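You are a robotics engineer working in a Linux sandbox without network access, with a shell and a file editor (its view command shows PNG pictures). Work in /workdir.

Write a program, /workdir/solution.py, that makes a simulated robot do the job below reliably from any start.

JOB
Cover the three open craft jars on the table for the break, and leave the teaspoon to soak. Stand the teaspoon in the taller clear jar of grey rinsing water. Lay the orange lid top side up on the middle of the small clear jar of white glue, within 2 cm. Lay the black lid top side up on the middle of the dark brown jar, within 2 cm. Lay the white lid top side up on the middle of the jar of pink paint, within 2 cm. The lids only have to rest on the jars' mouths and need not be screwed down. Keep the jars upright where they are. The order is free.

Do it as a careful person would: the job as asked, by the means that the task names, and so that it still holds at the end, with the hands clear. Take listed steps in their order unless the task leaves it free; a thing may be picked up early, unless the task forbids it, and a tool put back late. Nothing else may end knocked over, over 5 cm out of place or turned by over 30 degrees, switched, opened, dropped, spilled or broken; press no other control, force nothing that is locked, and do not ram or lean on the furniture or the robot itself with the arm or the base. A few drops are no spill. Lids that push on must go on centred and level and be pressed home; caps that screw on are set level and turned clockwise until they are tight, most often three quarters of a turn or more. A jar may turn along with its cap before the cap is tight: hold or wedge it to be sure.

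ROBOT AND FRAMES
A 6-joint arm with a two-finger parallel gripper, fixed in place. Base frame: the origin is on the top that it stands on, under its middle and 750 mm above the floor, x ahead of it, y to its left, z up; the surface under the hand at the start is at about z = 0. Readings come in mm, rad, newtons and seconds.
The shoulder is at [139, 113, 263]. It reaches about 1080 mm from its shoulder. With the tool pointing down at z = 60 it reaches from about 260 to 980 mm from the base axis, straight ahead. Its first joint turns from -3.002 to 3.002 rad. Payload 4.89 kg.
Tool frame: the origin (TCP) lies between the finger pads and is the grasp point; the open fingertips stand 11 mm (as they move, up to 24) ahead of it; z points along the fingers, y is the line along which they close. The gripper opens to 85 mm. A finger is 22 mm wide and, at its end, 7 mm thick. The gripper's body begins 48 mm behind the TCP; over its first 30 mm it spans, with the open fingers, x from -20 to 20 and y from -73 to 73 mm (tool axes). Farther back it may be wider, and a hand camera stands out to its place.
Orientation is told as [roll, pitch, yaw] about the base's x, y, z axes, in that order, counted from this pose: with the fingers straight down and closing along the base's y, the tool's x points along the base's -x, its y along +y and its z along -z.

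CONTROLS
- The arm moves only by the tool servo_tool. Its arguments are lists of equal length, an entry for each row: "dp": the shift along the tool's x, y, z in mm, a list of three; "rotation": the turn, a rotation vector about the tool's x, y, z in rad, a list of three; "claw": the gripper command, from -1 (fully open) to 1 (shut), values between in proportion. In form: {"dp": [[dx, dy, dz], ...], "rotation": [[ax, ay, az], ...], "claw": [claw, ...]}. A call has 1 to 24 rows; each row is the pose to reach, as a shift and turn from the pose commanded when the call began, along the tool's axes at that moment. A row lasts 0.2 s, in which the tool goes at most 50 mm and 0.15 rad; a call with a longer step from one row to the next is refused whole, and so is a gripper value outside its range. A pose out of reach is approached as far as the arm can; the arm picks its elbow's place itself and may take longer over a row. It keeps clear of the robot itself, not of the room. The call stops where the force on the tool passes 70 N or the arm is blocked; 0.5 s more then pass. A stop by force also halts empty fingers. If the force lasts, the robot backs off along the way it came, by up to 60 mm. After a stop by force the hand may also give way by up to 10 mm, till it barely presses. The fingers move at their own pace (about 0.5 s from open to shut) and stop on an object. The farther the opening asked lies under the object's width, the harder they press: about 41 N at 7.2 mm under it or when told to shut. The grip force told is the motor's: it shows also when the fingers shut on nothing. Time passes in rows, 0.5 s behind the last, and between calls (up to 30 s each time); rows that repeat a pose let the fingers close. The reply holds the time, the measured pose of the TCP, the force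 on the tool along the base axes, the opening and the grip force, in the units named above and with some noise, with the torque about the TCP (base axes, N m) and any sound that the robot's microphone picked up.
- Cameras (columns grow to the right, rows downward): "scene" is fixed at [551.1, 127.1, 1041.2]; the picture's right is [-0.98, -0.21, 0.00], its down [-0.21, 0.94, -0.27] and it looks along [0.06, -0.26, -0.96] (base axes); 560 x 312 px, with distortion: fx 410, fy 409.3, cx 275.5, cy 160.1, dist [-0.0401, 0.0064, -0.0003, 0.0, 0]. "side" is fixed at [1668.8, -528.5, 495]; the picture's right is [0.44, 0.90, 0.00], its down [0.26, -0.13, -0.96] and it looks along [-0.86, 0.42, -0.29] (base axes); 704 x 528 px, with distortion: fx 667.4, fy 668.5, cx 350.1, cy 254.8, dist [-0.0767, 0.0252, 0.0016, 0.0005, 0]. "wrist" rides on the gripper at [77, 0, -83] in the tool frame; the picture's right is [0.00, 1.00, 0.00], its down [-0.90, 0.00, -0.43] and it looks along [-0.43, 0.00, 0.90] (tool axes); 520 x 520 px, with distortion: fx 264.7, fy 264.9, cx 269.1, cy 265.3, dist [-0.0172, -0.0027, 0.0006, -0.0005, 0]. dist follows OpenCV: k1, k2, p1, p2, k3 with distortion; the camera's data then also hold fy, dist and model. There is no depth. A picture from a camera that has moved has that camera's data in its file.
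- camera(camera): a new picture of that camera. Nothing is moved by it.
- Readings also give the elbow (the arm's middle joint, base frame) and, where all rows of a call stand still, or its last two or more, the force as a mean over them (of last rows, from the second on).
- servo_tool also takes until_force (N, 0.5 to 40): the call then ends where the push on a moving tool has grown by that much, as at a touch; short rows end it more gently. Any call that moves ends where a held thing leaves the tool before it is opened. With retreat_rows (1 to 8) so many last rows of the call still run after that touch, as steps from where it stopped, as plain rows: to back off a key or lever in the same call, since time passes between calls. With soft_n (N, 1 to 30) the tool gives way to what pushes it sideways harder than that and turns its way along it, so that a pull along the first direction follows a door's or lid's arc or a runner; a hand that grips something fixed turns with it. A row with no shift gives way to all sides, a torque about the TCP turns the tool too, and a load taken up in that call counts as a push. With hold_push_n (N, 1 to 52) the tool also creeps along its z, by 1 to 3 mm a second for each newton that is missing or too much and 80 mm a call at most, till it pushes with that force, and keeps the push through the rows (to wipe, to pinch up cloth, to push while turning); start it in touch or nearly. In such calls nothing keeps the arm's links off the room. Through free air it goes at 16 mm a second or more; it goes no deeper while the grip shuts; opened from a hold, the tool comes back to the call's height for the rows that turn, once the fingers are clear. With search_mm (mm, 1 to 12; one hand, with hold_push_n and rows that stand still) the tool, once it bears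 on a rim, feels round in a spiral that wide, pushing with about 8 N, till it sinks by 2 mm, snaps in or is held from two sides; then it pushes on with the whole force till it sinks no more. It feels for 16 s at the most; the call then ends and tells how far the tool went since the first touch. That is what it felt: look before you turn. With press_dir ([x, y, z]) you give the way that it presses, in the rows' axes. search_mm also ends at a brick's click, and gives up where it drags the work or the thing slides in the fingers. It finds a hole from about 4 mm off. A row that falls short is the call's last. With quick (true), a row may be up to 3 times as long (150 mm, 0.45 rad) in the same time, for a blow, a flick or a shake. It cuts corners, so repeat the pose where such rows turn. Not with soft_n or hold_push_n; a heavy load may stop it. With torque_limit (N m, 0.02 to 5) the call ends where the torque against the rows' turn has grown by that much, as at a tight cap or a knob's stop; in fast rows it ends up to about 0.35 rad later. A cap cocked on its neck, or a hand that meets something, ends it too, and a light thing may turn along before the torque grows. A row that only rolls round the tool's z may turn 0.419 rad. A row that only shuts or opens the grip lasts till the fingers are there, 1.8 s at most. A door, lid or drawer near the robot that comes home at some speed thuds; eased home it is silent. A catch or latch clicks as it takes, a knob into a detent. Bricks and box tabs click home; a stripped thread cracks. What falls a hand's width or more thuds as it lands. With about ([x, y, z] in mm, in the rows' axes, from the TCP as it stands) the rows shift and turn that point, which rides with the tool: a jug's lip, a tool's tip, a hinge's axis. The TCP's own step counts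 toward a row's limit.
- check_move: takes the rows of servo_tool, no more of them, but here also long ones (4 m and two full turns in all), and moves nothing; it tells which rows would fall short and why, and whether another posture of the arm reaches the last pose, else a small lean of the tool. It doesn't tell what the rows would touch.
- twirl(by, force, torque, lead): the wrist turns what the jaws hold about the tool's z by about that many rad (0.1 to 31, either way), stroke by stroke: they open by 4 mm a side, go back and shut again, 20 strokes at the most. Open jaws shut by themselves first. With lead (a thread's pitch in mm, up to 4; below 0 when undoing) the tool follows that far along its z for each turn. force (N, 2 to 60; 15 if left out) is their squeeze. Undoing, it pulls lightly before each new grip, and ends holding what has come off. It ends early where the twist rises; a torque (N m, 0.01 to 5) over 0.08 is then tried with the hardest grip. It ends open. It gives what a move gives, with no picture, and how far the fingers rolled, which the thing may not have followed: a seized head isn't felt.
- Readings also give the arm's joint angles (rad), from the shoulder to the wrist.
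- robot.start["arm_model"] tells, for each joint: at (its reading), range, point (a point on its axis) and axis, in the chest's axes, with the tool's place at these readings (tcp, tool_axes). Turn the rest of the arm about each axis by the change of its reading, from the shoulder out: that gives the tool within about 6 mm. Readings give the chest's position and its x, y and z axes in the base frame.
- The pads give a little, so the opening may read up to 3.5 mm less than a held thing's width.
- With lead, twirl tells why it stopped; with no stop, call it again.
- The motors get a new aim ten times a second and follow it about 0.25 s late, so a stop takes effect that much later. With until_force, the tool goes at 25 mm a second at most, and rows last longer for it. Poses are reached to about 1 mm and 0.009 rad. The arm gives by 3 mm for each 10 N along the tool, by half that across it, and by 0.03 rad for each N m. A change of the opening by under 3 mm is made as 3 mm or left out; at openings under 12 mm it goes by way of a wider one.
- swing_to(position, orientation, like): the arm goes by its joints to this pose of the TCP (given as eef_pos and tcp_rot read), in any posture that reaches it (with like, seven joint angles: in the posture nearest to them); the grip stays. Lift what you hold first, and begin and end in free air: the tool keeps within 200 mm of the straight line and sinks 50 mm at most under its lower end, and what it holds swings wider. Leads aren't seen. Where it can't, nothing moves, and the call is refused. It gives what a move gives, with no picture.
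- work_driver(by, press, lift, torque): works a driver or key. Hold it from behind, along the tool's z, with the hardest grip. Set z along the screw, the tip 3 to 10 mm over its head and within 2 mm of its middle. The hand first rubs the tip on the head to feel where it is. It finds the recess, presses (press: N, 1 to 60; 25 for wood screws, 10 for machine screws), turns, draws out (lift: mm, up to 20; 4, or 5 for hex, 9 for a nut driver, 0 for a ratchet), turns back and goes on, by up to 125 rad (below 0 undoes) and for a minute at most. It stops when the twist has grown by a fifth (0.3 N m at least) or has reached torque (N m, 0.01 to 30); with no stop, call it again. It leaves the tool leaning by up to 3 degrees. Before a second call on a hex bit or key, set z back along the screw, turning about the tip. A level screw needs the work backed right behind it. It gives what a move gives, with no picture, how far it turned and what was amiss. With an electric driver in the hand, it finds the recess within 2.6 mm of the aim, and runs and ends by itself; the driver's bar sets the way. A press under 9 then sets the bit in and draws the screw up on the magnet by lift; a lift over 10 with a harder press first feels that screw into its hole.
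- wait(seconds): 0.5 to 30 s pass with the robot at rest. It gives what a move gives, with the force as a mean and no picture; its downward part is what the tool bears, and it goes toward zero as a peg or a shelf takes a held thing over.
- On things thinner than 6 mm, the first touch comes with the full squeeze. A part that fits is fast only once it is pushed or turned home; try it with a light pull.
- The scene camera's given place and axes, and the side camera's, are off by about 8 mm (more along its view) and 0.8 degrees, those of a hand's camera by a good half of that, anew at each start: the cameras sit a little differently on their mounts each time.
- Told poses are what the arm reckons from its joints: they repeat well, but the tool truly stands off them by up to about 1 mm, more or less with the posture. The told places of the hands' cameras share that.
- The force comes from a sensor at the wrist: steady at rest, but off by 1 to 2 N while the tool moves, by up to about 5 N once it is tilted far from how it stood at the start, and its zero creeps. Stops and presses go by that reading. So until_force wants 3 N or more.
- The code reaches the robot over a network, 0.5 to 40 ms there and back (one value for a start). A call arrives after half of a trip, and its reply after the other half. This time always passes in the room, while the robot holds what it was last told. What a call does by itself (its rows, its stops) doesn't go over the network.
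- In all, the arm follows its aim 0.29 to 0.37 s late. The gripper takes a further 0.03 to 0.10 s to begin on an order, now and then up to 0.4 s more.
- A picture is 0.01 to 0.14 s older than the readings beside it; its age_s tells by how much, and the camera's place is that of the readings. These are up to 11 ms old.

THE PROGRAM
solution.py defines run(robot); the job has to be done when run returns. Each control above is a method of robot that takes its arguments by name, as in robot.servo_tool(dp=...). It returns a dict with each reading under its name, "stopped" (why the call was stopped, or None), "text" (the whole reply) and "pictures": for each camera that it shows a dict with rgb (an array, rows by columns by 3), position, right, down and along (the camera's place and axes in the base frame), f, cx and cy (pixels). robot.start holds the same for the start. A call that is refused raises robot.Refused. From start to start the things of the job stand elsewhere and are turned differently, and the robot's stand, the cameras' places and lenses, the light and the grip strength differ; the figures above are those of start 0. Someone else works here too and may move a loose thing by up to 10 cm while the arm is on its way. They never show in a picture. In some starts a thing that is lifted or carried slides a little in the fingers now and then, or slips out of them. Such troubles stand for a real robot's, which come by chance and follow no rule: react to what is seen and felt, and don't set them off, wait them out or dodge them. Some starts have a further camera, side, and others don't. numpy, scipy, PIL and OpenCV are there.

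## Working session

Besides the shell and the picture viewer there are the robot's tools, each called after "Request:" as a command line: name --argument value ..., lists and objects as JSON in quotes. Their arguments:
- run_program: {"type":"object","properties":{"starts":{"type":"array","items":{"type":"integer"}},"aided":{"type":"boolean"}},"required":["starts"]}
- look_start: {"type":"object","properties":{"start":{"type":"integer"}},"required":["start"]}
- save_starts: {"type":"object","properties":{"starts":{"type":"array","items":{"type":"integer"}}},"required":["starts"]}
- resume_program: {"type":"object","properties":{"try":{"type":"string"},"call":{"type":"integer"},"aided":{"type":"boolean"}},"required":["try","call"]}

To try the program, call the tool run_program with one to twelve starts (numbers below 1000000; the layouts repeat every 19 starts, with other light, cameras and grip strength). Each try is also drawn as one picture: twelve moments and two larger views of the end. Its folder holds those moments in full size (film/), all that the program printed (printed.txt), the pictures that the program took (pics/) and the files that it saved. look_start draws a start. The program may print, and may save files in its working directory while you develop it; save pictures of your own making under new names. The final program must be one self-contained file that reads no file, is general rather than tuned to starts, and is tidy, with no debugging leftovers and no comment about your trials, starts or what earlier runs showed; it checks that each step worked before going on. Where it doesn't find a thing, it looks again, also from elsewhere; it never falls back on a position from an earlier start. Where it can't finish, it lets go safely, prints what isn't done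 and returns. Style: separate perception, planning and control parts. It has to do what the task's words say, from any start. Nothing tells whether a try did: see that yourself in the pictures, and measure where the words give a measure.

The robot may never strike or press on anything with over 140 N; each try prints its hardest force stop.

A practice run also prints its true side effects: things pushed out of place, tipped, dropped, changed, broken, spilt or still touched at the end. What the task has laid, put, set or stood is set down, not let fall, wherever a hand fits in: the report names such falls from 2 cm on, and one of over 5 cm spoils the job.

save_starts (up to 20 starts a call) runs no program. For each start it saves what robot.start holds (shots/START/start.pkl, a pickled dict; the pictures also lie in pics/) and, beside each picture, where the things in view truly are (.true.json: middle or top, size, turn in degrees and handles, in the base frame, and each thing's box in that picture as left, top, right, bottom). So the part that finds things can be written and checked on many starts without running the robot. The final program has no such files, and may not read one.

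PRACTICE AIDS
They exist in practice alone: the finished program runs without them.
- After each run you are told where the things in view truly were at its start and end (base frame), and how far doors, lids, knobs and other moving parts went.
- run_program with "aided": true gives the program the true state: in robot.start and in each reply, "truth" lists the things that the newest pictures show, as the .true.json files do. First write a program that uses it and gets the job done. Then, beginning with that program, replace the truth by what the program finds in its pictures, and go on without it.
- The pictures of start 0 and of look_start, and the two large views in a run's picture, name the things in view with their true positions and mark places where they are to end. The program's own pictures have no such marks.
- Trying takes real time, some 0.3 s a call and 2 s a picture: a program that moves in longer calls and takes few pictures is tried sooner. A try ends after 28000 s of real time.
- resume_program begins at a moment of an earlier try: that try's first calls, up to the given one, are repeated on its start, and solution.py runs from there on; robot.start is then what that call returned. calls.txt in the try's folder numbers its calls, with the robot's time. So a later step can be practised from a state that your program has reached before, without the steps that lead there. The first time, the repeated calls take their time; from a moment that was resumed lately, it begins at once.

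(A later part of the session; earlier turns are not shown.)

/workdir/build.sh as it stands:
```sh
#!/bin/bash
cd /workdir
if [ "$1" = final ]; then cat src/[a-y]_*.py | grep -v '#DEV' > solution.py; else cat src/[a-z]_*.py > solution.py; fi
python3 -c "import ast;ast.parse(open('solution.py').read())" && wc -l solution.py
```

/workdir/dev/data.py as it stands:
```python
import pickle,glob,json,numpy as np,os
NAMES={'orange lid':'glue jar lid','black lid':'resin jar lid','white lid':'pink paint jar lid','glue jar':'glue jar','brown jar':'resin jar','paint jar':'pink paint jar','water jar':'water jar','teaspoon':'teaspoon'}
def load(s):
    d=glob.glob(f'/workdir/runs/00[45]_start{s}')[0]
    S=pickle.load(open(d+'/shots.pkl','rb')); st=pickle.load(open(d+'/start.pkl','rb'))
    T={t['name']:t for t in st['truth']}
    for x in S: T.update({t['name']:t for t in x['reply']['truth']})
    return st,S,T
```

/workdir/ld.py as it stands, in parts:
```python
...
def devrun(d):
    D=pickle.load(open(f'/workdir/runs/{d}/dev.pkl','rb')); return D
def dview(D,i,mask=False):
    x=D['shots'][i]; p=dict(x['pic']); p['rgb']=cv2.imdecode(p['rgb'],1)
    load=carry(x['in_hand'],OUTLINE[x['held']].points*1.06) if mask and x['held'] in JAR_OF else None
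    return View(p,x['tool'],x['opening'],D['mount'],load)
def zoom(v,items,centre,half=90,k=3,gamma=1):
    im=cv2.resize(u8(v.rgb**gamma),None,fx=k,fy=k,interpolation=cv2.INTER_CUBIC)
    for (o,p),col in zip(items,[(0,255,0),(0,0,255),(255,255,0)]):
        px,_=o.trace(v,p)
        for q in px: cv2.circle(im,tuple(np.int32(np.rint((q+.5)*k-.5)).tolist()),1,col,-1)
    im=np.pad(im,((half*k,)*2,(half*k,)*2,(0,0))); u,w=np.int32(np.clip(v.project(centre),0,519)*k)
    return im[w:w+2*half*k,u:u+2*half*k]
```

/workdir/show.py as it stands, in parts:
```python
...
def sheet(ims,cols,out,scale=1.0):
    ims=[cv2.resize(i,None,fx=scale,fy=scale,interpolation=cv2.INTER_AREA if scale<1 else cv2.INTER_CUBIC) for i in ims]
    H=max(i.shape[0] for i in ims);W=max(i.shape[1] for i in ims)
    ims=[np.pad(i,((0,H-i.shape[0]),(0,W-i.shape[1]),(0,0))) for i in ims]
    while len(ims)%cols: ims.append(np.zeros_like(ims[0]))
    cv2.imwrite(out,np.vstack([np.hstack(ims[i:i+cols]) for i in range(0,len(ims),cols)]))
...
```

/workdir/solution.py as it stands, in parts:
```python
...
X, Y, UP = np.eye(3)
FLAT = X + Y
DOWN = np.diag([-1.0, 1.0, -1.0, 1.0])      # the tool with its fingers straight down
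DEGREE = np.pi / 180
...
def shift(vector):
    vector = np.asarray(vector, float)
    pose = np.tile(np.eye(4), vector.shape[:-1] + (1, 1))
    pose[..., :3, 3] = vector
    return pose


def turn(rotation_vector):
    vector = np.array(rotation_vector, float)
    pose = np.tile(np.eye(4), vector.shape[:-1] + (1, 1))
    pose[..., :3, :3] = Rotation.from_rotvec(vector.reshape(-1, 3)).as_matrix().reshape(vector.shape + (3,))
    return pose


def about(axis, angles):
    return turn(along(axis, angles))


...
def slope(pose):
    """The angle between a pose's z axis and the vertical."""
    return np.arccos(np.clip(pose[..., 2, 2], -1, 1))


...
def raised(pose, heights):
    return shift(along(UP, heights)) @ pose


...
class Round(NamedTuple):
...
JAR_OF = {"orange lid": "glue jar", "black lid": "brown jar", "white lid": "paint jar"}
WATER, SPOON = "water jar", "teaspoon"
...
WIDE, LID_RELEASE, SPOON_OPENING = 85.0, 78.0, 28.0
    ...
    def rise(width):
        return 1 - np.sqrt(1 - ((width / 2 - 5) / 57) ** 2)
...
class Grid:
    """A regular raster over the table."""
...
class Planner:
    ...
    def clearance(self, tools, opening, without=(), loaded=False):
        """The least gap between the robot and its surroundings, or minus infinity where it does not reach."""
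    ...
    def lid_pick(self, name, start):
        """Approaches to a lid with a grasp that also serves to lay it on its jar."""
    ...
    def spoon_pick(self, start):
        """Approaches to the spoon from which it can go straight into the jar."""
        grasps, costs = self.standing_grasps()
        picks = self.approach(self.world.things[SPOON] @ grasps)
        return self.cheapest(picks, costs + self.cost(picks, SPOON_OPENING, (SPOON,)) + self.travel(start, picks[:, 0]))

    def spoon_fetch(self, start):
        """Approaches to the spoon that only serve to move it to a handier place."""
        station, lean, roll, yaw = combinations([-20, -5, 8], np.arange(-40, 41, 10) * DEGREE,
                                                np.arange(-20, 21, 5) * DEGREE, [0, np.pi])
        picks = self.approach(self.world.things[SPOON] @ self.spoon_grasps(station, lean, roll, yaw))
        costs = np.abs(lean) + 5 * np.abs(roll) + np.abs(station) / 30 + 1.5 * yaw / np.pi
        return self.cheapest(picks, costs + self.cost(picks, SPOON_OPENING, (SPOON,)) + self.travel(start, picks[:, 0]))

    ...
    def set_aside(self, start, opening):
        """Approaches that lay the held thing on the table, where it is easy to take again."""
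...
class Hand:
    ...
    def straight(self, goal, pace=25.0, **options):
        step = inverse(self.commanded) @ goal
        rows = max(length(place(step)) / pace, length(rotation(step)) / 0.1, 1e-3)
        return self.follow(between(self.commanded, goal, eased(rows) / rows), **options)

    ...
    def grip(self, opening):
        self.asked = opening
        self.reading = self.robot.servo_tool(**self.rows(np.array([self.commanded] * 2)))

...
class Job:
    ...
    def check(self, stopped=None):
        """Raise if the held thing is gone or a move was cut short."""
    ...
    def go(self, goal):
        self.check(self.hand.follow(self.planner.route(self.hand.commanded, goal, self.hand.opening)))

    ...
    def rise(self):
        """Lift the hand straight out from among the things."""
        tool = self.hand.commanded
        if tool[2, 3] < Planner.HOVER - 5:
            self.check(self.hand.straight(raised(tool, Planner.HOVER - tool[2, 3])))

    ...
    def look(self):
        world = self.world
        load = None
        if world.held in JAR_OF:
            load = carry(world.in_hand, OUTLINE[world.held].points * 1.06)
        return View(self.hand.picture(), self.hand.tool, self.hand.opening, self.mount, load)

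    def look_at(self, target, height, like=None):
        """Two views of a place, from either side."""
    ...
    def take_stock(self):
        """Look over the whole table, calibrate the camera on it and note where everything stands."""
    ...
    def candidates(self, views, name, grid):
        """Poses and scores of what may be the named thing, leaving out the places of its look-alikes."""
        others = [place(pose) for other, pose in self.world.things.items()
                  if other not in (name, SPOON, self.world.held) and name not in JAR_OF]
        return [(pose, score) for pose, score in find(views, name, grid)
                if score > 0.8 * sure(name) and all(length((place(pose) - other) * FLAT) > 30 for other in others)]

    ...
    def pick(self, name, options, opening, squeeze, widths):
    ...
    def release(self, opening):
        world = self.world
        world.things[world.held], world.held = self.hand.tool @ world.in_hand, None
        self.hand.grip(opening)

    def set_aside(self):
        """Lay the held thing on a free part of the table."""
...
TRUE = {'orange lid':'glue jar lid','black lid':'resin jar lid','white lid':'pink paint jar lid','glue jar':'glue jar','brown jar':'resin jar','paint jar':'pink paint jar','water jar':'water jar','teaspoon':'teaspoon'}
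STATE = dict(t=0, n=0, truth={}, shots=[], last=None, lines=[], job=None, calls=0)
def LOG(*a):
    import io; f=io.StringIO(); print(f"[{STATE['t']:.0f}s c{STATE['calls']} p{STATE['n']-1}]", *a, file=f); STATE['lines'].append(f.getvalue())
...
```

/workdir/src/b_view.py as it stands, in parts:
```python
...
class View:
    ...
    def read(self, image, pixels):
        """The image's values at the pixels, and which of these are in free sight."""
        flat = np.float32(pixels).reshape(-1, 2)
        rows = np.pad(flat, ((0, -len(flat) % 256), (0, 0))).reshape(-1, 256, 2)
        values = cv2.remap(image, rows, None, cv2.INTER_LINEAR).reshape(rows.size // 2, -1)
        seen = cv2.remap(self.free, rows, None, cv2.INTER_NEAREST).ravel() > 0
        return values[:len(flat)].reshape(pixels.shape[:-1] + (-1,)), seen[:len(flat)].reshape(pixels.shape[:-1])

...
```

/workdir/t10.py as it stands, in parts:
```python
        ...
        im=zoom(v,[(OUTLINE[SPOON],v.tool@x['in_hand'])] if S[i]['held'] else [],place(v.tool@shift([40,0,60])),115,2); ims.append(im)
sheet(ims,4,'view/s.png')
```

```bash
cd /workdir && ls runs/009_start5; sed -n 60,75p runs/009_start3/log.txt | cut -c1-300; echo; sed -n 54,76p runs/009_start5/log.txt | cut -c1-300; echo; sed -n 140,150p runs/009_start5/calls.txt | cut -c1-300; for s in 6 7 8 11 15; do echo == $s; grep -i -E "spoon|STAND|SOUND" runs/009_start$s/log.txt | grep -v found | cut -c1-260; done
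```

```text
calls.txt
dev.pkl
film
film.png
log.txt
pics
printed.txt
solution.py
[173s c150 p40] close teaspoon [ 697.4 -645.3    7. ] slope 0.0 score 0.63 ERR [-1.6  0.7 -0. ] tilt 13
[178s c155 p42] found teaspoon [(array([ 697.7, -645.5,    0. ]), 0.58), (array([ 696.9, -645.8,    0. ]), 0.56)]
[178s c155 p42] close teaspoon [ 697.7 -645.5    7. ] slope 0.0 score 0.58 ERR [-1.3  0.5  0. ] tilt 13
[185s c160 p43] confirm teaspoon [ 697.7 -645.1    7. ] slope 0.0 score 0.69 ERR [-1.3  0.9  0. ] tilt 13
[189s c162 p43] TRUTH moved teaspoon [699.0, -646.0, 7.0] {'name': 'teaspoon', 'centre': [698.0, -643.0, 11.0], 'size': [140.0, 29.0, 14.0], 'yaw': -161.0, 'tilt': 81, 'foot_top_z': [-10.0, 33.0], 'handles': [[716.0, -636.0, 9.0]]}
[189s c162 p43] grip teaspoon 3.3 26.4 [ 0.1 -0.4 -0. ] [-0.3, -0.7, 0.9]
[198s c168 p43] TRUTH moved teaspoon [567.0, -561.0, 10.0] {'name': 'teaspoon', 'centre': [564.0, -556.0, 7.0], 'size': [140.0, 29.0, 14.0], 'yaw': -168.0, 'tilt': 13, 'foot_top_z': [-3.0, 18.0], 'handles': [[583.0, -552.0, 7.0]]}
[204s c174 p45] found teaspoon []
[215s c184 p49] found teaspoon [(array([ 561.9, -555.9,    0. ]), 0.72)]
[215s c184 p49] close teaspoon [ 561.9 -555.9    7. ] slope 0.0 score 0.72 ERR [-2.1  0.1 -0. ] tilt 13
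[221s c189 p50] confirm teaspoon [ 561.3 -556.2    7. ] slope 0.0 score 0.52 ERR [-2.7 -0.2 -0. ] tilt 13
[226s c191 p50] grip teaspoon 7.9 32.1 [-0.  -0.6 -0.3] [-0.8, -0.3, 1.4]
[229s c194 p50] follow stopped in row 5: the held thing left the tool; the commanded pose is now the measured one [ 89.3 -23.3 -50.3]
[229s c194 p50] PRINT teaspoon: the teaspoon slipped out of the fingers
[233s c200 p53] found teaspoon [(array([ 557.5, -535.8,    0. ]), 0.59)]
[233s c200 p53] close teaspoon [ 557.5 -535.8    7. ] slope 0.0 score 0.59 ERR [-1.5  1.2 -0. ] tilt 18

[156s c136 p36] close teaspoon [958.2 -55.5   7. ] slope 0.0 score 0.80 ERR [ 0.2 -0.5 -0. ] tilt 0
[171s c142 p37] confirm teaspoon [958.4 -56.    7. ] slope 0.0 score 0.68 ERR [ 0.4 -1.   0. ] tilt 0
[175s c144 p37] grip teaspoon 8.2 26.4 [ 0.7 -0.1  0. ] [-0.2, -1.1, 0.3]
[179s c147 p37] follow stopped in row 6: the held thing left the tool; the commanded pose is now the measured one [ 33.6  18.1 -28.1]
[179s c147 p37] PRINT teaspoon: the teaspoon slipped out of the fingers
[182s c153 p40] found teaspoon []
[232s c196 p55] found teaspoon []
[278s c234 p68] found teaspoon [(array([885.1, -63.8,   0. ]), 0.74)]
[278s c234 p68] close teaspoon [885.1 -63.8   7. ] slope 0.0 score 0.74 ERR [ 0.1 -0.8  0. ] tilt 13
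[292s c240 p69] confirm teaspoon [884.8 -63.7   7. ] slope 0.0 score 0.70 ERR [-0.2 -0.7  0. ] tilt 13
[296s c242 p69] grip teaspoon 2.7 20.8 [ 0.5 -0.1  5.6] [-1.0, -0.4, 8.9]
[302s c248 p71] found water jar [(array([ 791.3, -188.7,    0. ]), 0.65)]
[302s c248 p71] close water jar [ 791.3 -188.7   40. ] slope 0.0 score 0.65 ERR [-0.7  0.3  0. ] tilt 0
[302s c248 p71] in hand change [-2.4 -0.8  0.4] [-0.2 -2.5  0.1]
[302s c248 p71] held teaspoon [ 712.3 -198.1  156.2] slope 40.8 score 0.00 ERR [ 0.3  4.9 -2.8] tilt 89
[306s c251 p72] confirm water jar [ 791.4 -188.7   40. ] slope 0.0 score 0.59 ERR [-0.6  0.3  0. ] tilt 0
[306s c251 p72] in hand change [ 1.7  0.3 -6.2] [-0.1  6.8  0.2]
[306s c251 p72] held teaspoon [ 797.4 -177.4  168.5] slope 61.2 score 0.33 ERR [ 3.4 -1.4  5.5] tilt 98
[311s c253 p72] follow stopped in row 18: the held thing left the tool; the commanded pose is now the measured one [0.3 0.2 7.4]
[311s c253 p72] PRINT teaspoon: the teaspoon slipped out of the fingers
[315s c259 p75] found teaspoon []
[363s c302 p90] found teaspoon []
[363s c303 p90] check_move 1 would fall short: row 1 (row 1: joint 6 at its end (1 is at the shoulder); short by 32.0 mm and 0.175 rad; another posture of the arm reaches the last pose)

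140 169.2 s servo_tool
141 170.6 s servo_tool
142 170.6 s camera
143 173.7 s servo_tool
144 175.0 s servo_tool
145 176.8 s servo_tool
146 176.8 s check_move
147 178.6 s servo_tool
148 178.6 s camera
149 178.6 s check_move
150 180.3 s servo_tool
== 6
[34s c34 p10] survey teaspoon [914.9  64.1   7. ] slope 0.0 score 0.72 ERR [-2.1 -0.9  0. ] tilt 0
[149s c132 p36] close teaspoon [917.   64.4   7. ] slope 0.0 score 0.73 ERR [ 0.  -0.6  0. ] tilt 0
[162s c138 p37] confirm teaspoon [917.1  62.4   7. ] slope 0.0 score 0.71 ERR [ 0.1 -2.6 -0. ] tilt 0
[166s c140 p37] grip teaspoon 7.9 30.6 [ 0.3 -0.2 -0.6] [-0.1, -1.3, 0.7]
[168s c141 p37] PRINT teaspoon: the teaspoon slipped out of the fingers
[172s c147 p40] close teaspoon [914.7  71.8   7. ] slope 0.0 score 0.67 ERR [-0.3 -2.2  0. ] tilt 0
[179s c152 p41] confirm teaspoon [915.4  70.9   7. ] slope 0.0 score 0.72 ERR [ 0.4 -3.1  0. ] tilt 0
[184s c154 p41] grip teaspoon 7.9 31.0 [ 0.   0.1 -0.1] [0.1, -2.0, 1.4]
[191s c160 p43] held teaspoon [ 591.5 -202.9  167.7] slope 43.0 score 0.73 ERR [-2.5 -3.9  5.7] tilt 38
[194s c163 p44] held teaspoon [ 647.8 -262.3  166.3] slope 74.2 score 0.66 ERR [-6.2 -1.3  2.3] tilt 70
[200s c165 p44] STAND True [ 1.  -0.1 -0.4]
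[201s c167 p45] TRUTH moved teaspoon [653.0, -261.0, 69.0] {'name': 'teaspoon', 'centre': [658.0, -260.0, 66.0], 'size': [140.0, 29.0, 14.0], 'yaw': -166.0, 'tilt': 65, 'foot_top_z': [0.0, 133.0], 'handles': [[667.0, -258.0, 84.0]]}
[207s c173 p47] RESULT teaspoon True
== 7
[34s c34 p10] survey teaspoon [ 720.  -607.9    7. ] slope 0.0 score 0.73 ERR [-1.   0.1 -0. ] tilt 0
[156s c133 p36] close teaspoon [ 719.9 -607.9    7. ] slope 0.0 score 0.73 ERR [-1.1  0.1  0. ] tilt 0
[167s c139 p37] confirm teaspoon [ 720.3 -608.2    7. ] slope 0.0 score 0.75 ERR [-0.7 -0.2 -0. ] tilt 0
[172s c141 p37] grip teaspoon 5.9 30.2 [-0.3 -0.2 -0.2] [0.8, -0.7, -0.1]
[187s c153 p39] close teaspoon [ 551.  -514.7    7. ] slope 0.0 score 0.61 ERR [ 0.  -1.7  0. ] tilt 13
[193s c158 p40] confirm teaspoon [ 550.6 -514.3    7. ] slope 0.0 score 0.55 ERR [-0.4 -1.3  0. ] tilt 13
[198s c160 p40] grip teaspoon 8.0 32.1 [0.3 0.1 0. ] [2.7, 0.0, 1.0]
[204s c166 p42] held teaspoon [ 367.2 -638.7  159.6] slope 39.5 score 0.66 ERR [ 0.2 -0.7 -1.4] tilt 40
[207s c169 p43] held teaspoon [ 389.4 -575.1  156.5] slope 63.8 score 0.63 ERR [ 7.4 -5.1 -7.5] tilt 68
[212s c171 p43] STAND True [ 0.3 -0.5 -2.1]
[214s c173 p44] TRUTH moved teaspoon [380.0, -570.0, 68.0] {'name': 'teaspoon', 'centre': [378.0, -569.0, 59.0], 'size': [140.0, 29.0, 14.0], 'yaw': 149.0, 'tilt': 53, 'foot_top_z': [-1.0, 119.0], 'handles': [[388.0, -575.0, 74.0]]}
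[220s c179 p46] RESULT teaspoon True
== 8
[33s c34 p10] survey teaspoon [ 566.8 -676.5    7. ] slope 0.0 score 0.65 ERR [0.8 0.5 0. ] tilt 0
[146s c132 p36] close teaspoon [ 566.  -677.1    7. ] slope 0.0 score 0.71 ERR [ 0.  -0.1  0. ] tilt 0
[155s c137 p37] confirm teaspoon [ 567.  -676.1    7. ] slope 0.0 score 0.81 ERR [ 1.   0.9 -0. ] tilt 0
[160s c139 p37] grip teaspoon 6.0 22.2 [-0.  -0.1 -0.1] [-0.2, 0.7, 1.0]
[174s c151 p39] close teaspoon [ 473.2 -636.2    7. ] slope 0.0 score 0.55 ERR [ 0.2  0.8 -0. ] tilt 5
[180s c156 p40] confirm teaspoon [ 473.  -636.1    7. ] slope 0.0 score 0.72 ERR [-0.   0.9 -0. ] tilt 5
[184s c158 p40] grip teaspoon 8.1 22.9 [-0.  -0.1 -0.2] [0.6, 0.5, 0.0]
[190s c164 p42] held teaspoon [ 318.6 -645.4  160. ] slope 38.5 score 0.67 ERR [ 0.6  0.6 -1. ] tilt 38
[193s c167 p43] held teaspoon [ 338.6 -578.6  164.5] slope 69.6 score 0.72 ERR [ 1.6  0.4 -0.5] tilt 69
[198s c169 p43] STAND True [ 0.5 -0.5 -2.2]
[200s c171 p44] TRUTH moved teaspoon [336.0, -579.0, 69.0] {'name': 'teaspoon', 'centre': [330.0, -575.0, 59.0], 'size': [140.0, 29.0, 14.0], 'yaw': 151.0, 'tilt': 53, 'foot_top_z': [-1.0, 119.0], 'handles': [[341.0, -581.0, 74.0]]}
[206s c177 p46] RESULT teaspoon True
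== 11
[28s c30 p8] survey teaspoon [ -4.5 940.    7. ] slope 0.0 score 0.76 ERR [-0.5 -1.  -0. ] tilt 0
[200s c180 p51] close teaspoon [ -4.9 940.5   7. ] slope 0.0 score 0.68 ERR [-0.9 -0.5  0. ] tilt 0
[213s c186 p52] confirm teaspoon [ -4.4 940.4   7. ] slope 0.0 score 0.80 ERR [-0.4 -0.6  0. ] tilt 0
[217s c188 p52] grip teaspoon 6.1 39.3 [0.3 0.6 1.9] [0.2, 0.6, 2.2]
[218s c189 p52] PRINT teaspoon: the teaspoon slipped out of the fingers
[224s c196 p55] close teaspoon [ -4.4 938.7   7. ] slope 0.0 score 0.80 ERR [-1.4 -0.3 -0. ] tilt 13
[231s c201 p56] confirm teaspoon [ -4.3 939.    7. ] slope 0.0 score 0.74 ERR [-1.3 -0.  -0. ] tilt 13
[236s c203 p56] grip teaspoon 6.1 39.1 [-0.3  0.3  0.3] [0.6, 0.7, -0.1]
[251s c215 p58] close teaspoon [ 39.  740.9   7. ] slope 0.0 score 0.68 ERR [ 0.  -1.1  0. ] tilt 13
[257s c219 p58] TRUTH moved teaspoon [39.0, 742.0, 7.0] {'name': 'teaspoon', 'centre': [-14.0, 729.0, 7.0], 'size': [140.0, 29.0, 14.0], 'yaw': -180.0, 'tilt': 13, 'foot_top_z': [-3.0, 18.0], 'handles': [[5.0, 729.0, 7.0]]}
[257s c220 p59] confirm teaspoon [ 39.5 740.9   7. ] slope 0.0 score 0.23 ERR [53.5 11.9 -0. ] tilt 13
[257s c220 p59] PRINT teaspoon: the teaspoon has been moved
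[258s c222 p60] TRUTH moved teaspoon [-15.0, 729.0, 7.0] {'name': 'teaspoon', 'centre': [-22.0, 727.0, 7.0], 'size': [140.0, 29.0, 14.0], 'yaw': -180.0, 'tilt': 13, 'foot_top_z': [-3.0, 18.0], 'handles': [[-3.0, 727.0, 7.0]]}
[273s c237 p66] close teaspoon [-23.1 726.1   7. ] slope 0.0 score 0.72 ERR [-1.1 -0.9  0. ] tilt 13
[278s c242 p67] confirm teaspoon [-23.4 726.2   7. ] slope 0.0 score 0.78 ERR [-1.4 -0.8  0. ] tilt 13
[283s c244 p67] grip teaspoon 2.7 35.3 [-0.1  0.7 -0.2] [0.3, 0.2, 0.6]
[289s c250 p69] held teaspoon [209.7 566.2 133.5] slope 0.7 score 0.20 ERR [-6.3 -1.8 -2.5] tilt 89
[292s c253 p70] held teaspoon [216.8 612.1 158.2] slope 45.8 score 0.22 ERR [ 1.8 -3.9 -6.8] tilt 99
[298s c255 p70] STAND True [0.5 0.1 0.1]
[306s c263 p73] RESULT teaspoon True
== 15
[34s c34 p10] survey teaspoon [922.5  70.4   7. ] slope 0.0 score 0.68 ERR [ 0.5  2.4 -0. ] tilt 0
[178s c153 p36] close teaspoon [921.1  69.9   7. ] slope 0.0 score 0.82 ERR [-0.9  1.9  0. ] tilt 0
[185s c158 p37] confirm teaspoon [922.1  69.8   7. ] slope 0.0 score 0.83 ERR [ 0.1  1.8 -0. ] tilt 0
[190s c160 p37] grip teaspoon 6.8 40.0 [-0.1  0.2  0.2] [-0.3, -0.2, 0.6]
[204s c172 p39] close teaspoon [807.1  21.4   7. ] slope 0.0 score 0.64 ERR [1.1 1.4 0. ] tilt 0
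[210s c177 p40] confirm teaspoon [807.   21.2   7. ] slope 0.0 score 0.72 ERR [ 1.   1.2 -0. ] tilt 0
[214s c179 p40] grip teaspoon 8.1 41.1 [-0.1 -0.1  0.2] [-2.7, -1.0, -1.5]
[220s c185 p42] held teaspoon [ 495.1 -294.8  161.4] slope 38.1 score 0.64 ERR [0.1 0.2 0.4] tilt 38
[223s c188 p43] held teaspoon [ 558.3 -258.4  163.5] slope 68.0 score 0.59 ERR [0.3 0.6 0.5] tilt 68
[229s c190 p43] STAND True [ 0.4  0.  -0.2]
[230s c192 p44] TRUTH moved teaspoon [557.0, -256.0, 69.0] {'name': 'teaspoon', 'centre': [559.0, -260.0, 63.0], 'size': [140.0, 29.0, 14.0], 'yaw': 120.0, 'tilt': 60, 'foot_top_z': [-1.0, 127.0], 'handles': [[564.0, -269.0, 80.0]]}
[236s c198 p46] RESULT teaspoon True
```

```bash
cd /workdir && cat > t11.py <<'EOF'
exec(open('ld.py').read())
ims=[]
for d,ii in (('009_start3',(54,55,58,59,76,78)),('009_start5',(39,40,70,72,73,75))):
    D=devrun(d)
    for i in ii:
        v=dview(D,i); t=D['shots'][i]['truth']['teaspoon']
        im=zoom(v,[],np.array(t['centre'],float),110,2)
        cv2.putText(im,f"{d[4:]} p{i} tilt {t.get('tilt')}",(5,20),0,0.6,(0,0,255),2); ims.append(im)
sheet(ims,4,'view/s.png',1)
EOF
python3 t11.py; grep -n "follow" runs/009_start6/log.txt runs/009_start11/log.txt | cut -c1-250
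```

```text
runs/009_start6/log.txt:55:[168s c141 p37] follow stopped in row 6: the held thing left the tool; the commanded pose is now the measured one [ 0.5 -0.2 -2.2]
runs/009_start11/log.txt:64:[218s c189 p52] follow stopped in row 3: the held thing left the tool; the commanded pose is now the measured one [ -0.2   0.4 -41.8]
```

View /workdir/view/s.png

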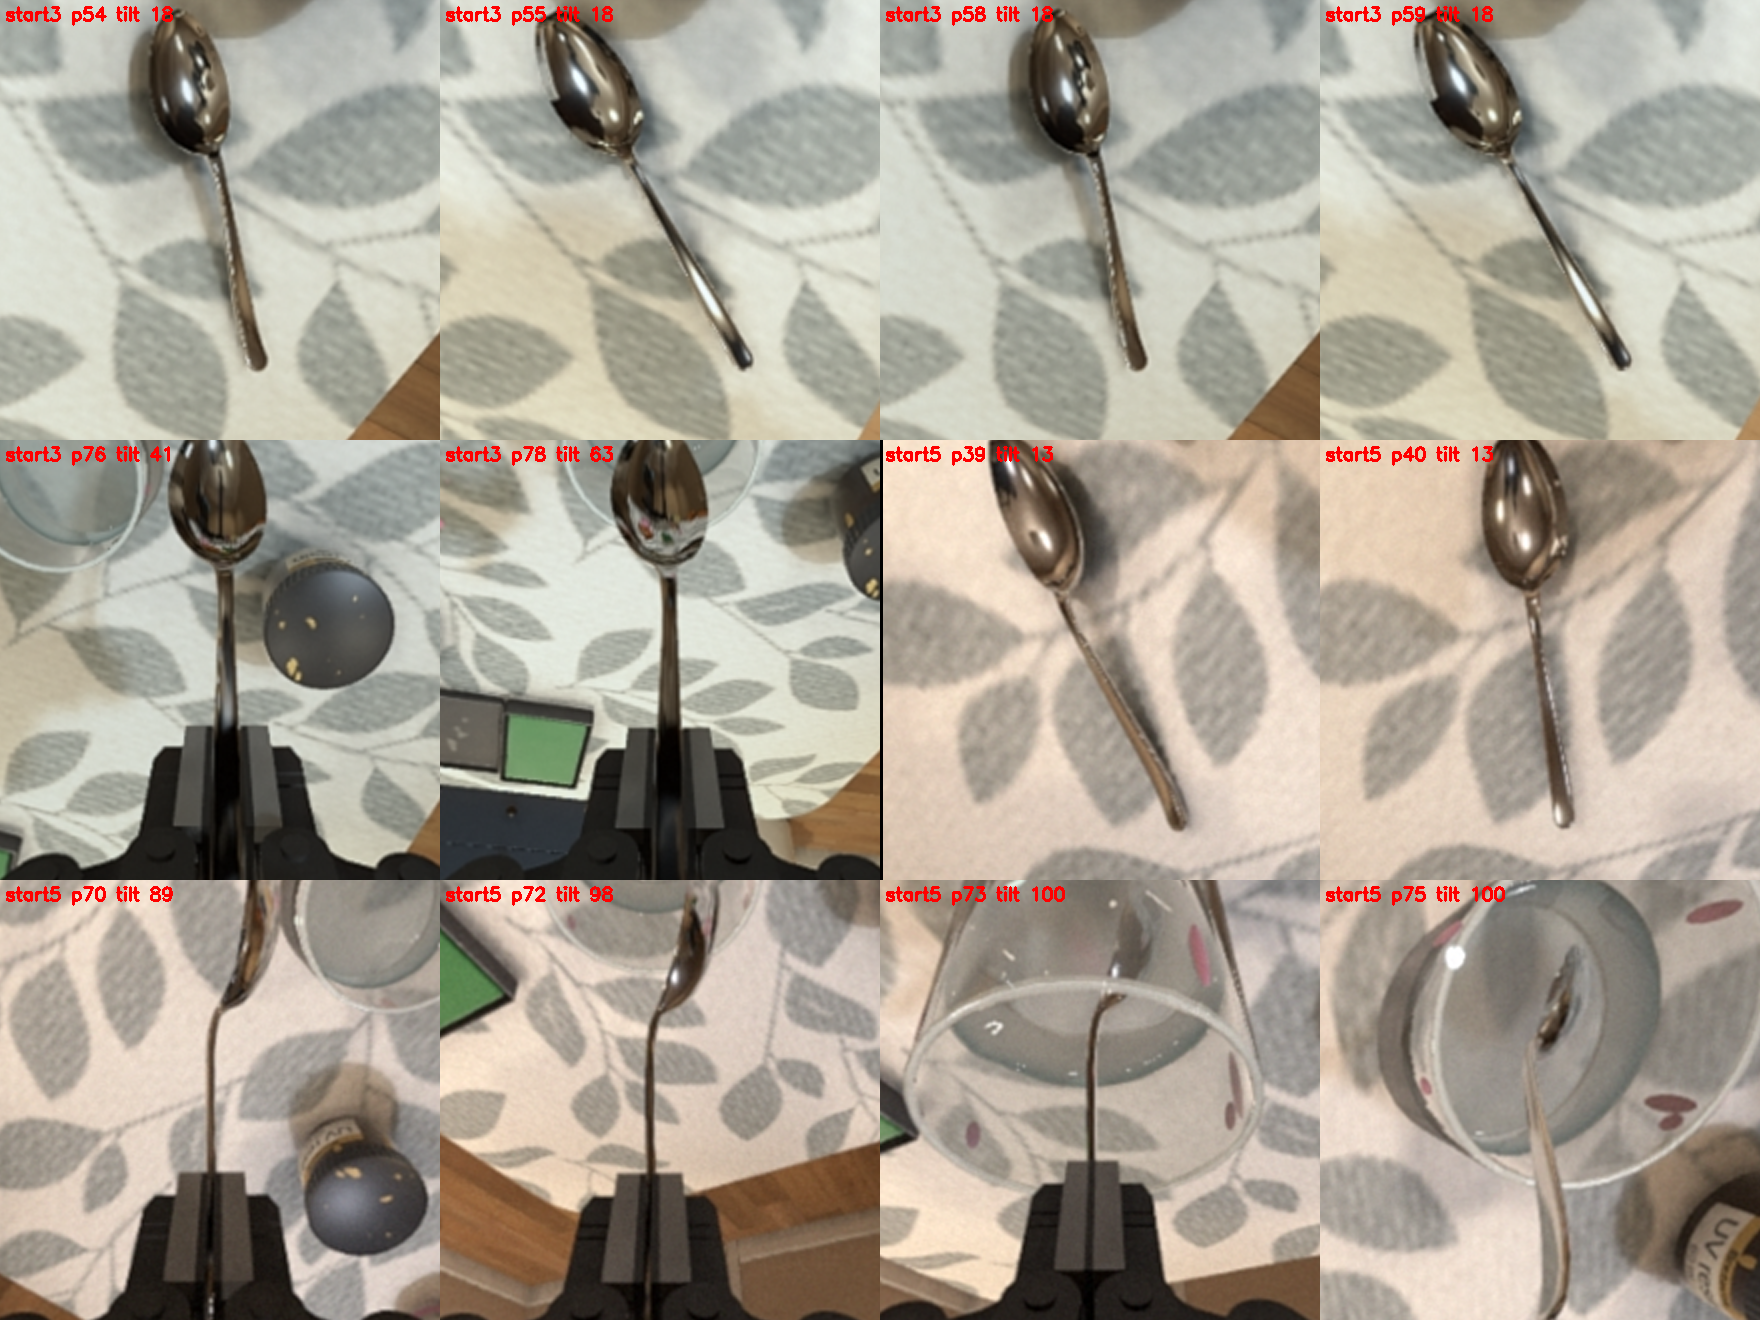

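```bash
cd /workdir && mkdir -p exp && cat > exp/drops.py <<'EOF'

def _exp(self):
    hand, world, planner = self.hand, self.world, self.planner
    self.take_stock()
    rng = np.random.default_rng(int(abs(world.things[SPOON][0, 3]) * 10))
    def tr(n): return STATE['truth'][TRUE[n]]
    def drop(height, tilt):
        name = world.held
        down = planner.set_aside(hand.commanded, 40)[0, -1]
        for _ in range(20):
            goal = raised(down, height) @ turn(rng.normal(size=3) * tilt * np.array([1, 1, 0.3]))
            if planner.clearance(goal[None], 85, loaded=True)[0] > 5: break
        self.go(raised(down, 110)); self.check(hand.straight(goal)); self.look()
        self.release(WIDE); hand.robot.wait(seconds=1.0); self.rise()
        LOG('DROP', name, height, 'hand tilt', slope(goal @ DOWN) / DEGREE, tr(name))
    for k in range(7):
        try:
            t = tr(SPOON)
            world.things[SPOON] = shift(np.array(t['centre']) * FLAT) @ about(UP, t['yaw'] * DEGREE)
            views = self.look_at(np.array(t['centre'], float), self.CLOSE); t = tr(SPOON)
            found = self.candidates(views, SPOON, Grid(np.array(t['centre'], float), 170, 1.5))
            LOG('DATA', SPOON, t['tilt'], t['centre'], t['handles'], t.get('foot_top_z'), [round(float(s), 2) for p, s in found[:2]])
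            d = (np.array(t['centre']) - t['handles'][0]); 
            world.things[SPOON] = found[0][0] if found else shift(np.array(t['centre']) * FLAT) @ about(UP, t['yaw'] * DEGREE)
            self.confirm = lambda *a: None
            picks = planner.spoon_pick(hand.commanded)
            self.pick(SPOON, picks if len(picks) else planner.spoon_fetch(hand.commanded), SPOON_OPENING, 0.0, (1, 13))
            self.look()
            drop(rng.uniform(30, 150), 0.35)
        except Trouble as e:
            LOG('PRINT', e); world.held = None; hand.grip(WIDE); self.rise(); self.look()
    for name in JAR_OF:
        for k in range(3):
            try:
                t = tr(name)
                views = self.look_at(np.array(t['centre'], float), self.CLOSE); t = tr(name)
                found = self.candidates(views, name, Grid(np.array(t['centre'], float), 170, 1.5))
                LOG('DATA', name, t['tilt'], t['centre'], [(round(float(s), 2), round(slope(p) / DEGREE)) for p, s in found[:2]])
                if k == 2 or t['tilt'] > 30: break
                world.things[name] = found[0][0] if found else shift(np.array(t['centre']) * FLAT)
                self.pick(name, planner.lid_pick(name, hand.commanded), WIDE, 52.0, (58, 68))
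                drop(rng.uniform(60, 150), 0.5)
            except Trouble as e:
                LOG('PRINT', e); world.held = None; hand.grip(WIDE); self.rise(); self.look()
Job.do = _exp
EOF
./build.sh && cat exp/drops.py >> solution.py
```

```text
1416 solution.py
```

Request:
run_program --starts '[0,5,6,15]' --aided true

```text
start 0: the program ran to its end; ended at 371 s after 289 calls; force stops 0; side effects: pink paint/cap was dropped, not set down; glue jar/cap was dropped, not set down; resin jar/cap was dropped, not set down; picture: runs/010_start0/film.png
truly, at the start (base frame, mm): teaspoon middle [921.0, 55.0, 7.0], turned -77.0 degrees; water jar middle [638.0, -237.0, 40.0], turned -169.0 degrees; glue jar lid middle [670.0, 70.0, 7.0], turned 90.0 degrees; glue jar middle [471.0, -61.0, 25.0], turned 20.0 degrees; resin jar lid middle [510.0, 70.0, 7.0], turned 90.0 degrees; resin jar middle [710.0, -26.0, 25.0], turned -23.0 degrees; pink paint jar lid middle [800.0, 80.0, 7.0], turned 90.0 degrees; pink paint jar middle [650.0, -119.0, 25.0], turned 18.0 degrees; sponge middle [390.0, -175.0, 16.0]; sequin sachet middle [337.0, -328.0, 10.0], turned 87.0 degrees; stopper middle [305.0, -322.0, 10.0], turned -147.0 degrees; steel dish middle [321.0, -342.0, 6.0], turned 90.0 degrees; glitter tube middle [313.0, -343.0, 8.0], turned -147.0 degrees; foam brush middle [229.0, -307.0, 13.0], turned 106.0 degrees; plywood plaque middle [610.0, -379.0, 3.0], turned 90.0 degrees; foam brush middle [201.0, -326.0, 15.0], turned 94.0 degrees
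truly, at the end (base frame, mm): teaspoon middle [831.0, -65.0, 7.0], turned -120.0 degrees; water jar middle [638.0, -237.0, 40.0], turned -169.0 degrees; glue jar lid middle [625.0, 72.0, 7.0], turned 113.0 degrees; glue jar middle [471.0, -61.0, 25.0], turned 20.0 degrees; resin jar lid middle [517.0, 35.0, 7.0], turned 99.0 degrees; resin jar middle [710.0, -26.0, 25.0], turned -23.0 degrees; pink paint jar lid middle [795.0, 10.0, 7.0], turned -97.0 degrees; pink paint jar middle [650.0, -119.0, 25.0], turned 18.0 degrees; ink pad middle [965.0, -209.0, 8.0], turned -180.0 degrees; rubber stamp middle [850.0, -275.0, 39.0], turned -180.0 degrees; gift card middle [980.0, -370.0, 0.0], turned -180.0 degrees; mount card middle [865.0, -380.0, 1.0], turned 174.0 degrees; mount card middle [790.0, -385.0, 1.0], turned -180.0 degrees
truly, parts that move: wheel plate turns from 0 (shut) to 360 (open) degrees: -0 at the start, -0 to -0 on the way, -0 at the end; punch lever turns from 0 (shut) to 18 (open) degrees: -0 at the start, -0 to -0 on the way, -0 at the end; glue trigger slides from 0 (shut) to 10 (open) mm: -0 at the start, -0 to -0 on the way, -0 at the end; hot glue stick slides from 0 (shut) to 40 (open) mm: 0 at the start, 0 to 0 on the way, 0 at the end; glue gun power key slides from 0 (shut) to 3 (open) mm: -0 at the start, -0 to -0 on the way, -0 at the end

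start 5: the program ran to its end; ended at 373 s after 289 calls; force stops 0; side effects: glue jar/cap was dropped, not set down; resin jar/cap was dropped, not set down; picture: runs/010_start5/film.png
truly, at the start (base frame, mm): teaspoon middle [958.0, -55.0, 7.0], turned -37.0 degrees; water jar middle [792.0, -189.0, 40.0], turned 3.0 degrees; glue jar lid middle [670.0, 70.0, 7.0], turned 90.0 degrees; glue jar middle [366.0, 25.0, 25.0], turned -107.0 degrees; resin jar lid middle [510.0, 70.0, 7.0], turned 90.0 degrees; resin jar middle [693.0, -84.0, 25.0], turned 89.0 degrees; pink paint jar lid middle [800.0, 80.0, 7.0], turned 90.0 degrees; pink paint jar middle [539.0, -21.0, 25.0], turned 39.0 degrees
truly, at the end (base frame, mm): teaspoon middle [803.0, -42.0, 7.0], turned -33.0 degrees; water jar middle [792.0, -189.0, 40.0], turned 3.0 degrees; glue jar lid middle [667.0, 24.0, 7.0], turned 79.0 degrees; glue jar middle [366.0, 25.0, 25.0], turned -107.0 degrees; resin jar lid middle [567.0, -116.0, 7.0], turned 61.0 degrees; resin jar middle [693.0, -84.0, 25.0], turned 89.0 degrees; pink paint jar lid middle [840.0, 51.0, 7.0], turned -74.0 degrees; pink paint jar middle [539.0, -21.0, 25.0], turned 39.0 degrees; ink pad middle [965.0, -210.0, 8.0], turned 180.0 degrees; rubber stamp middle [850.0, -275.0, 39.0], turned 180.0 degrees
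truly, parts that move: wheel plate turns from 0 (shut) to 360 (open) degrees: -0 at the start, -0 to -0 on the way, -0 at the end; glue trigger slides from 0 (shut) to 10 (open) mm: -0 at the start, -0 to -0 on the way, -0 at the end; punch lever turns from 0 (shut) to 18 (open) degrees: -0 at the start, -0 to -0 on the way, -0 at the end; glue gun power key slides from 0 (shut) to 3 (open) mm: -0 at the start, -0 to -0 on the way, -0 at the end

start 6: the program ran to its end; ended at 337 s after 270 calls; force stops 0; side effects: glue jar/cap was dropped, not set down; resin jar/cap was dropped, not set down; picture: runs/010_start6/film.png
truly, at the start (base frame, mm): teaspoon middle [917.0, 65.0, 7.0], turned -76.0 degrees; water jar middle [634.0, -266.0, 40.0], turned 89.0 degrees; glue jar lid middle [620.0, 70.0, 7.0], turned 90.0 degrees; glue jar middle [457.0, -19.0, 25.0], turned 144.0 degrees; resin jar lid middle [460.0, 70.0, 7.0], turned 90.0 degrees; resin jar middle [760.0, -91.0, 25.0], turned -160.0 degrees; pink paint jar lid middle [750.0, 80.0, 7.0], turned 90.0 degrees; pink paint jar middle [545.0, -95.0, 25.0], turned -177.0 degrees
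truly, at the end (base frame, mm): teaspoon middle [676.0, -49.0, 7.0], turned -107.0 degrees; water jar middle [634.0, -266.0, 40.0], turned 89.0 degrees; glue jar lid middle [592.0, 32.0, 7.0], turned 108.0 degrees; glue jar middle [457.0, -19.0, 25.0], turned 144.0 degrees; resin jar lid middle [417.0, -196.0, 7.0], turned 93.0 degrees; resin jar middle [760.0, -91.0, 25.0], turned -160.0 degrees; pink paint jar lid middle [762.0, 35.0, 7.0], turned 87.0 degrees; pink paint jar middle [545.0, -95.0, 25.0], turned -177.0 degrees; ink pad middle [915.0, -210.0, 8.0], turned 180.0 degrees; rubber stamp middle [800.0, -275.0, 39.0], turned 180.0 degrees; mount card middle [815.0, -380.0, 1.0], turned 174.0 degrees; mount card middle [740.0, -385.0, 1.0], turned 180.0 degrees; plywood plaque middle [645.0, -379.0, 3.0], turned 90.0 degrees
truly, parts that move: wheel plate turns from 0 (shut) to 360 (open) degrees: -0 at the start, -0 to -0 on the way, -0 at the end; glue trigger slides from 0 (shut) to 10 (open) mm: -0 at the start, -0 to -0 on the way, -0 at the end; glue gun power key slides from 0 (shut) to 3 (open) mm: -0 at the start, -0 to -0 on the way, -0 at the end

start 15: the program ran to its end; ended at 368 s after 291 calls; force stops 0; side effects: resin jar/cap was dropped, not set down; glue jar/cap was dropped, not set down; pink paint/cap was dropped, not set down; picture: runs/010_start15/film.png
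truly, at the start (base frame, mm): teaspoon middle [922.0, 68.0, 7.0], turned 133.0 degrees; water jar middle [549.0, -242.0, 40.0], turned -167.0 degrees; glue jar lid middle [670.0, 70.0, 7.0], turned 90.0 degrees; glue jar middle [221.0, -102.0, 25.0], turned -20.0 degrees; resin jar lid middle [510.0, 70.0, 7.0], turned 90.0 degrees; resin jar middle [674.0, -23.0, 25.0], turned -72.0 degrees; pink paint jar lid middle [800.0, 80.0, 7.0], turned 90.0 degrees; pink paint jar middle [542.0, -105.0, 25.0], turned 123.0 degrees
truly, at the end (base frame, mm): teaspoon middle [722.0, -212.0, 5.0], turned -28.0 degrees; water jar middle [549.0, -242.0, 40.0], turned -167.0 degrees; glue jar lid middle [782.0, -31.0, 7.0], turned 92.0 degrees; glue jar middle [221.0, -102.0, 25.0], turned -20.0 degrees; resin jar lid middle [521.0, 51.0, 7.0], turned 87.0 degrees; resin jar middle [674.0, -23.0, 25.0], turned -72.0 degrees; pink paint jar lid middle [804.0, 97.0, 7.0], turned 92.0 degrees; pink paint jar middle [542.0, -105.0, 25.0], turned 123.0 degrees; ink pad middle [965.0, -209.0, 8.0], turned -180.0 degrees
truly, parts that move: punch lever turns from 0 (shut) to 18 (open) degrees: -0 at the start, -0 to -0 on the way, -0 at the end; wheel plate turns from 0 (shut) to 360 (open) degrees: -0 at the start, -0 to -0 on the way, -0 at the end; glue trigger slides from 0 (shut) to 10 (open) mm: -0 at the start, -0 to -0 on the way, -0 at the end
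```

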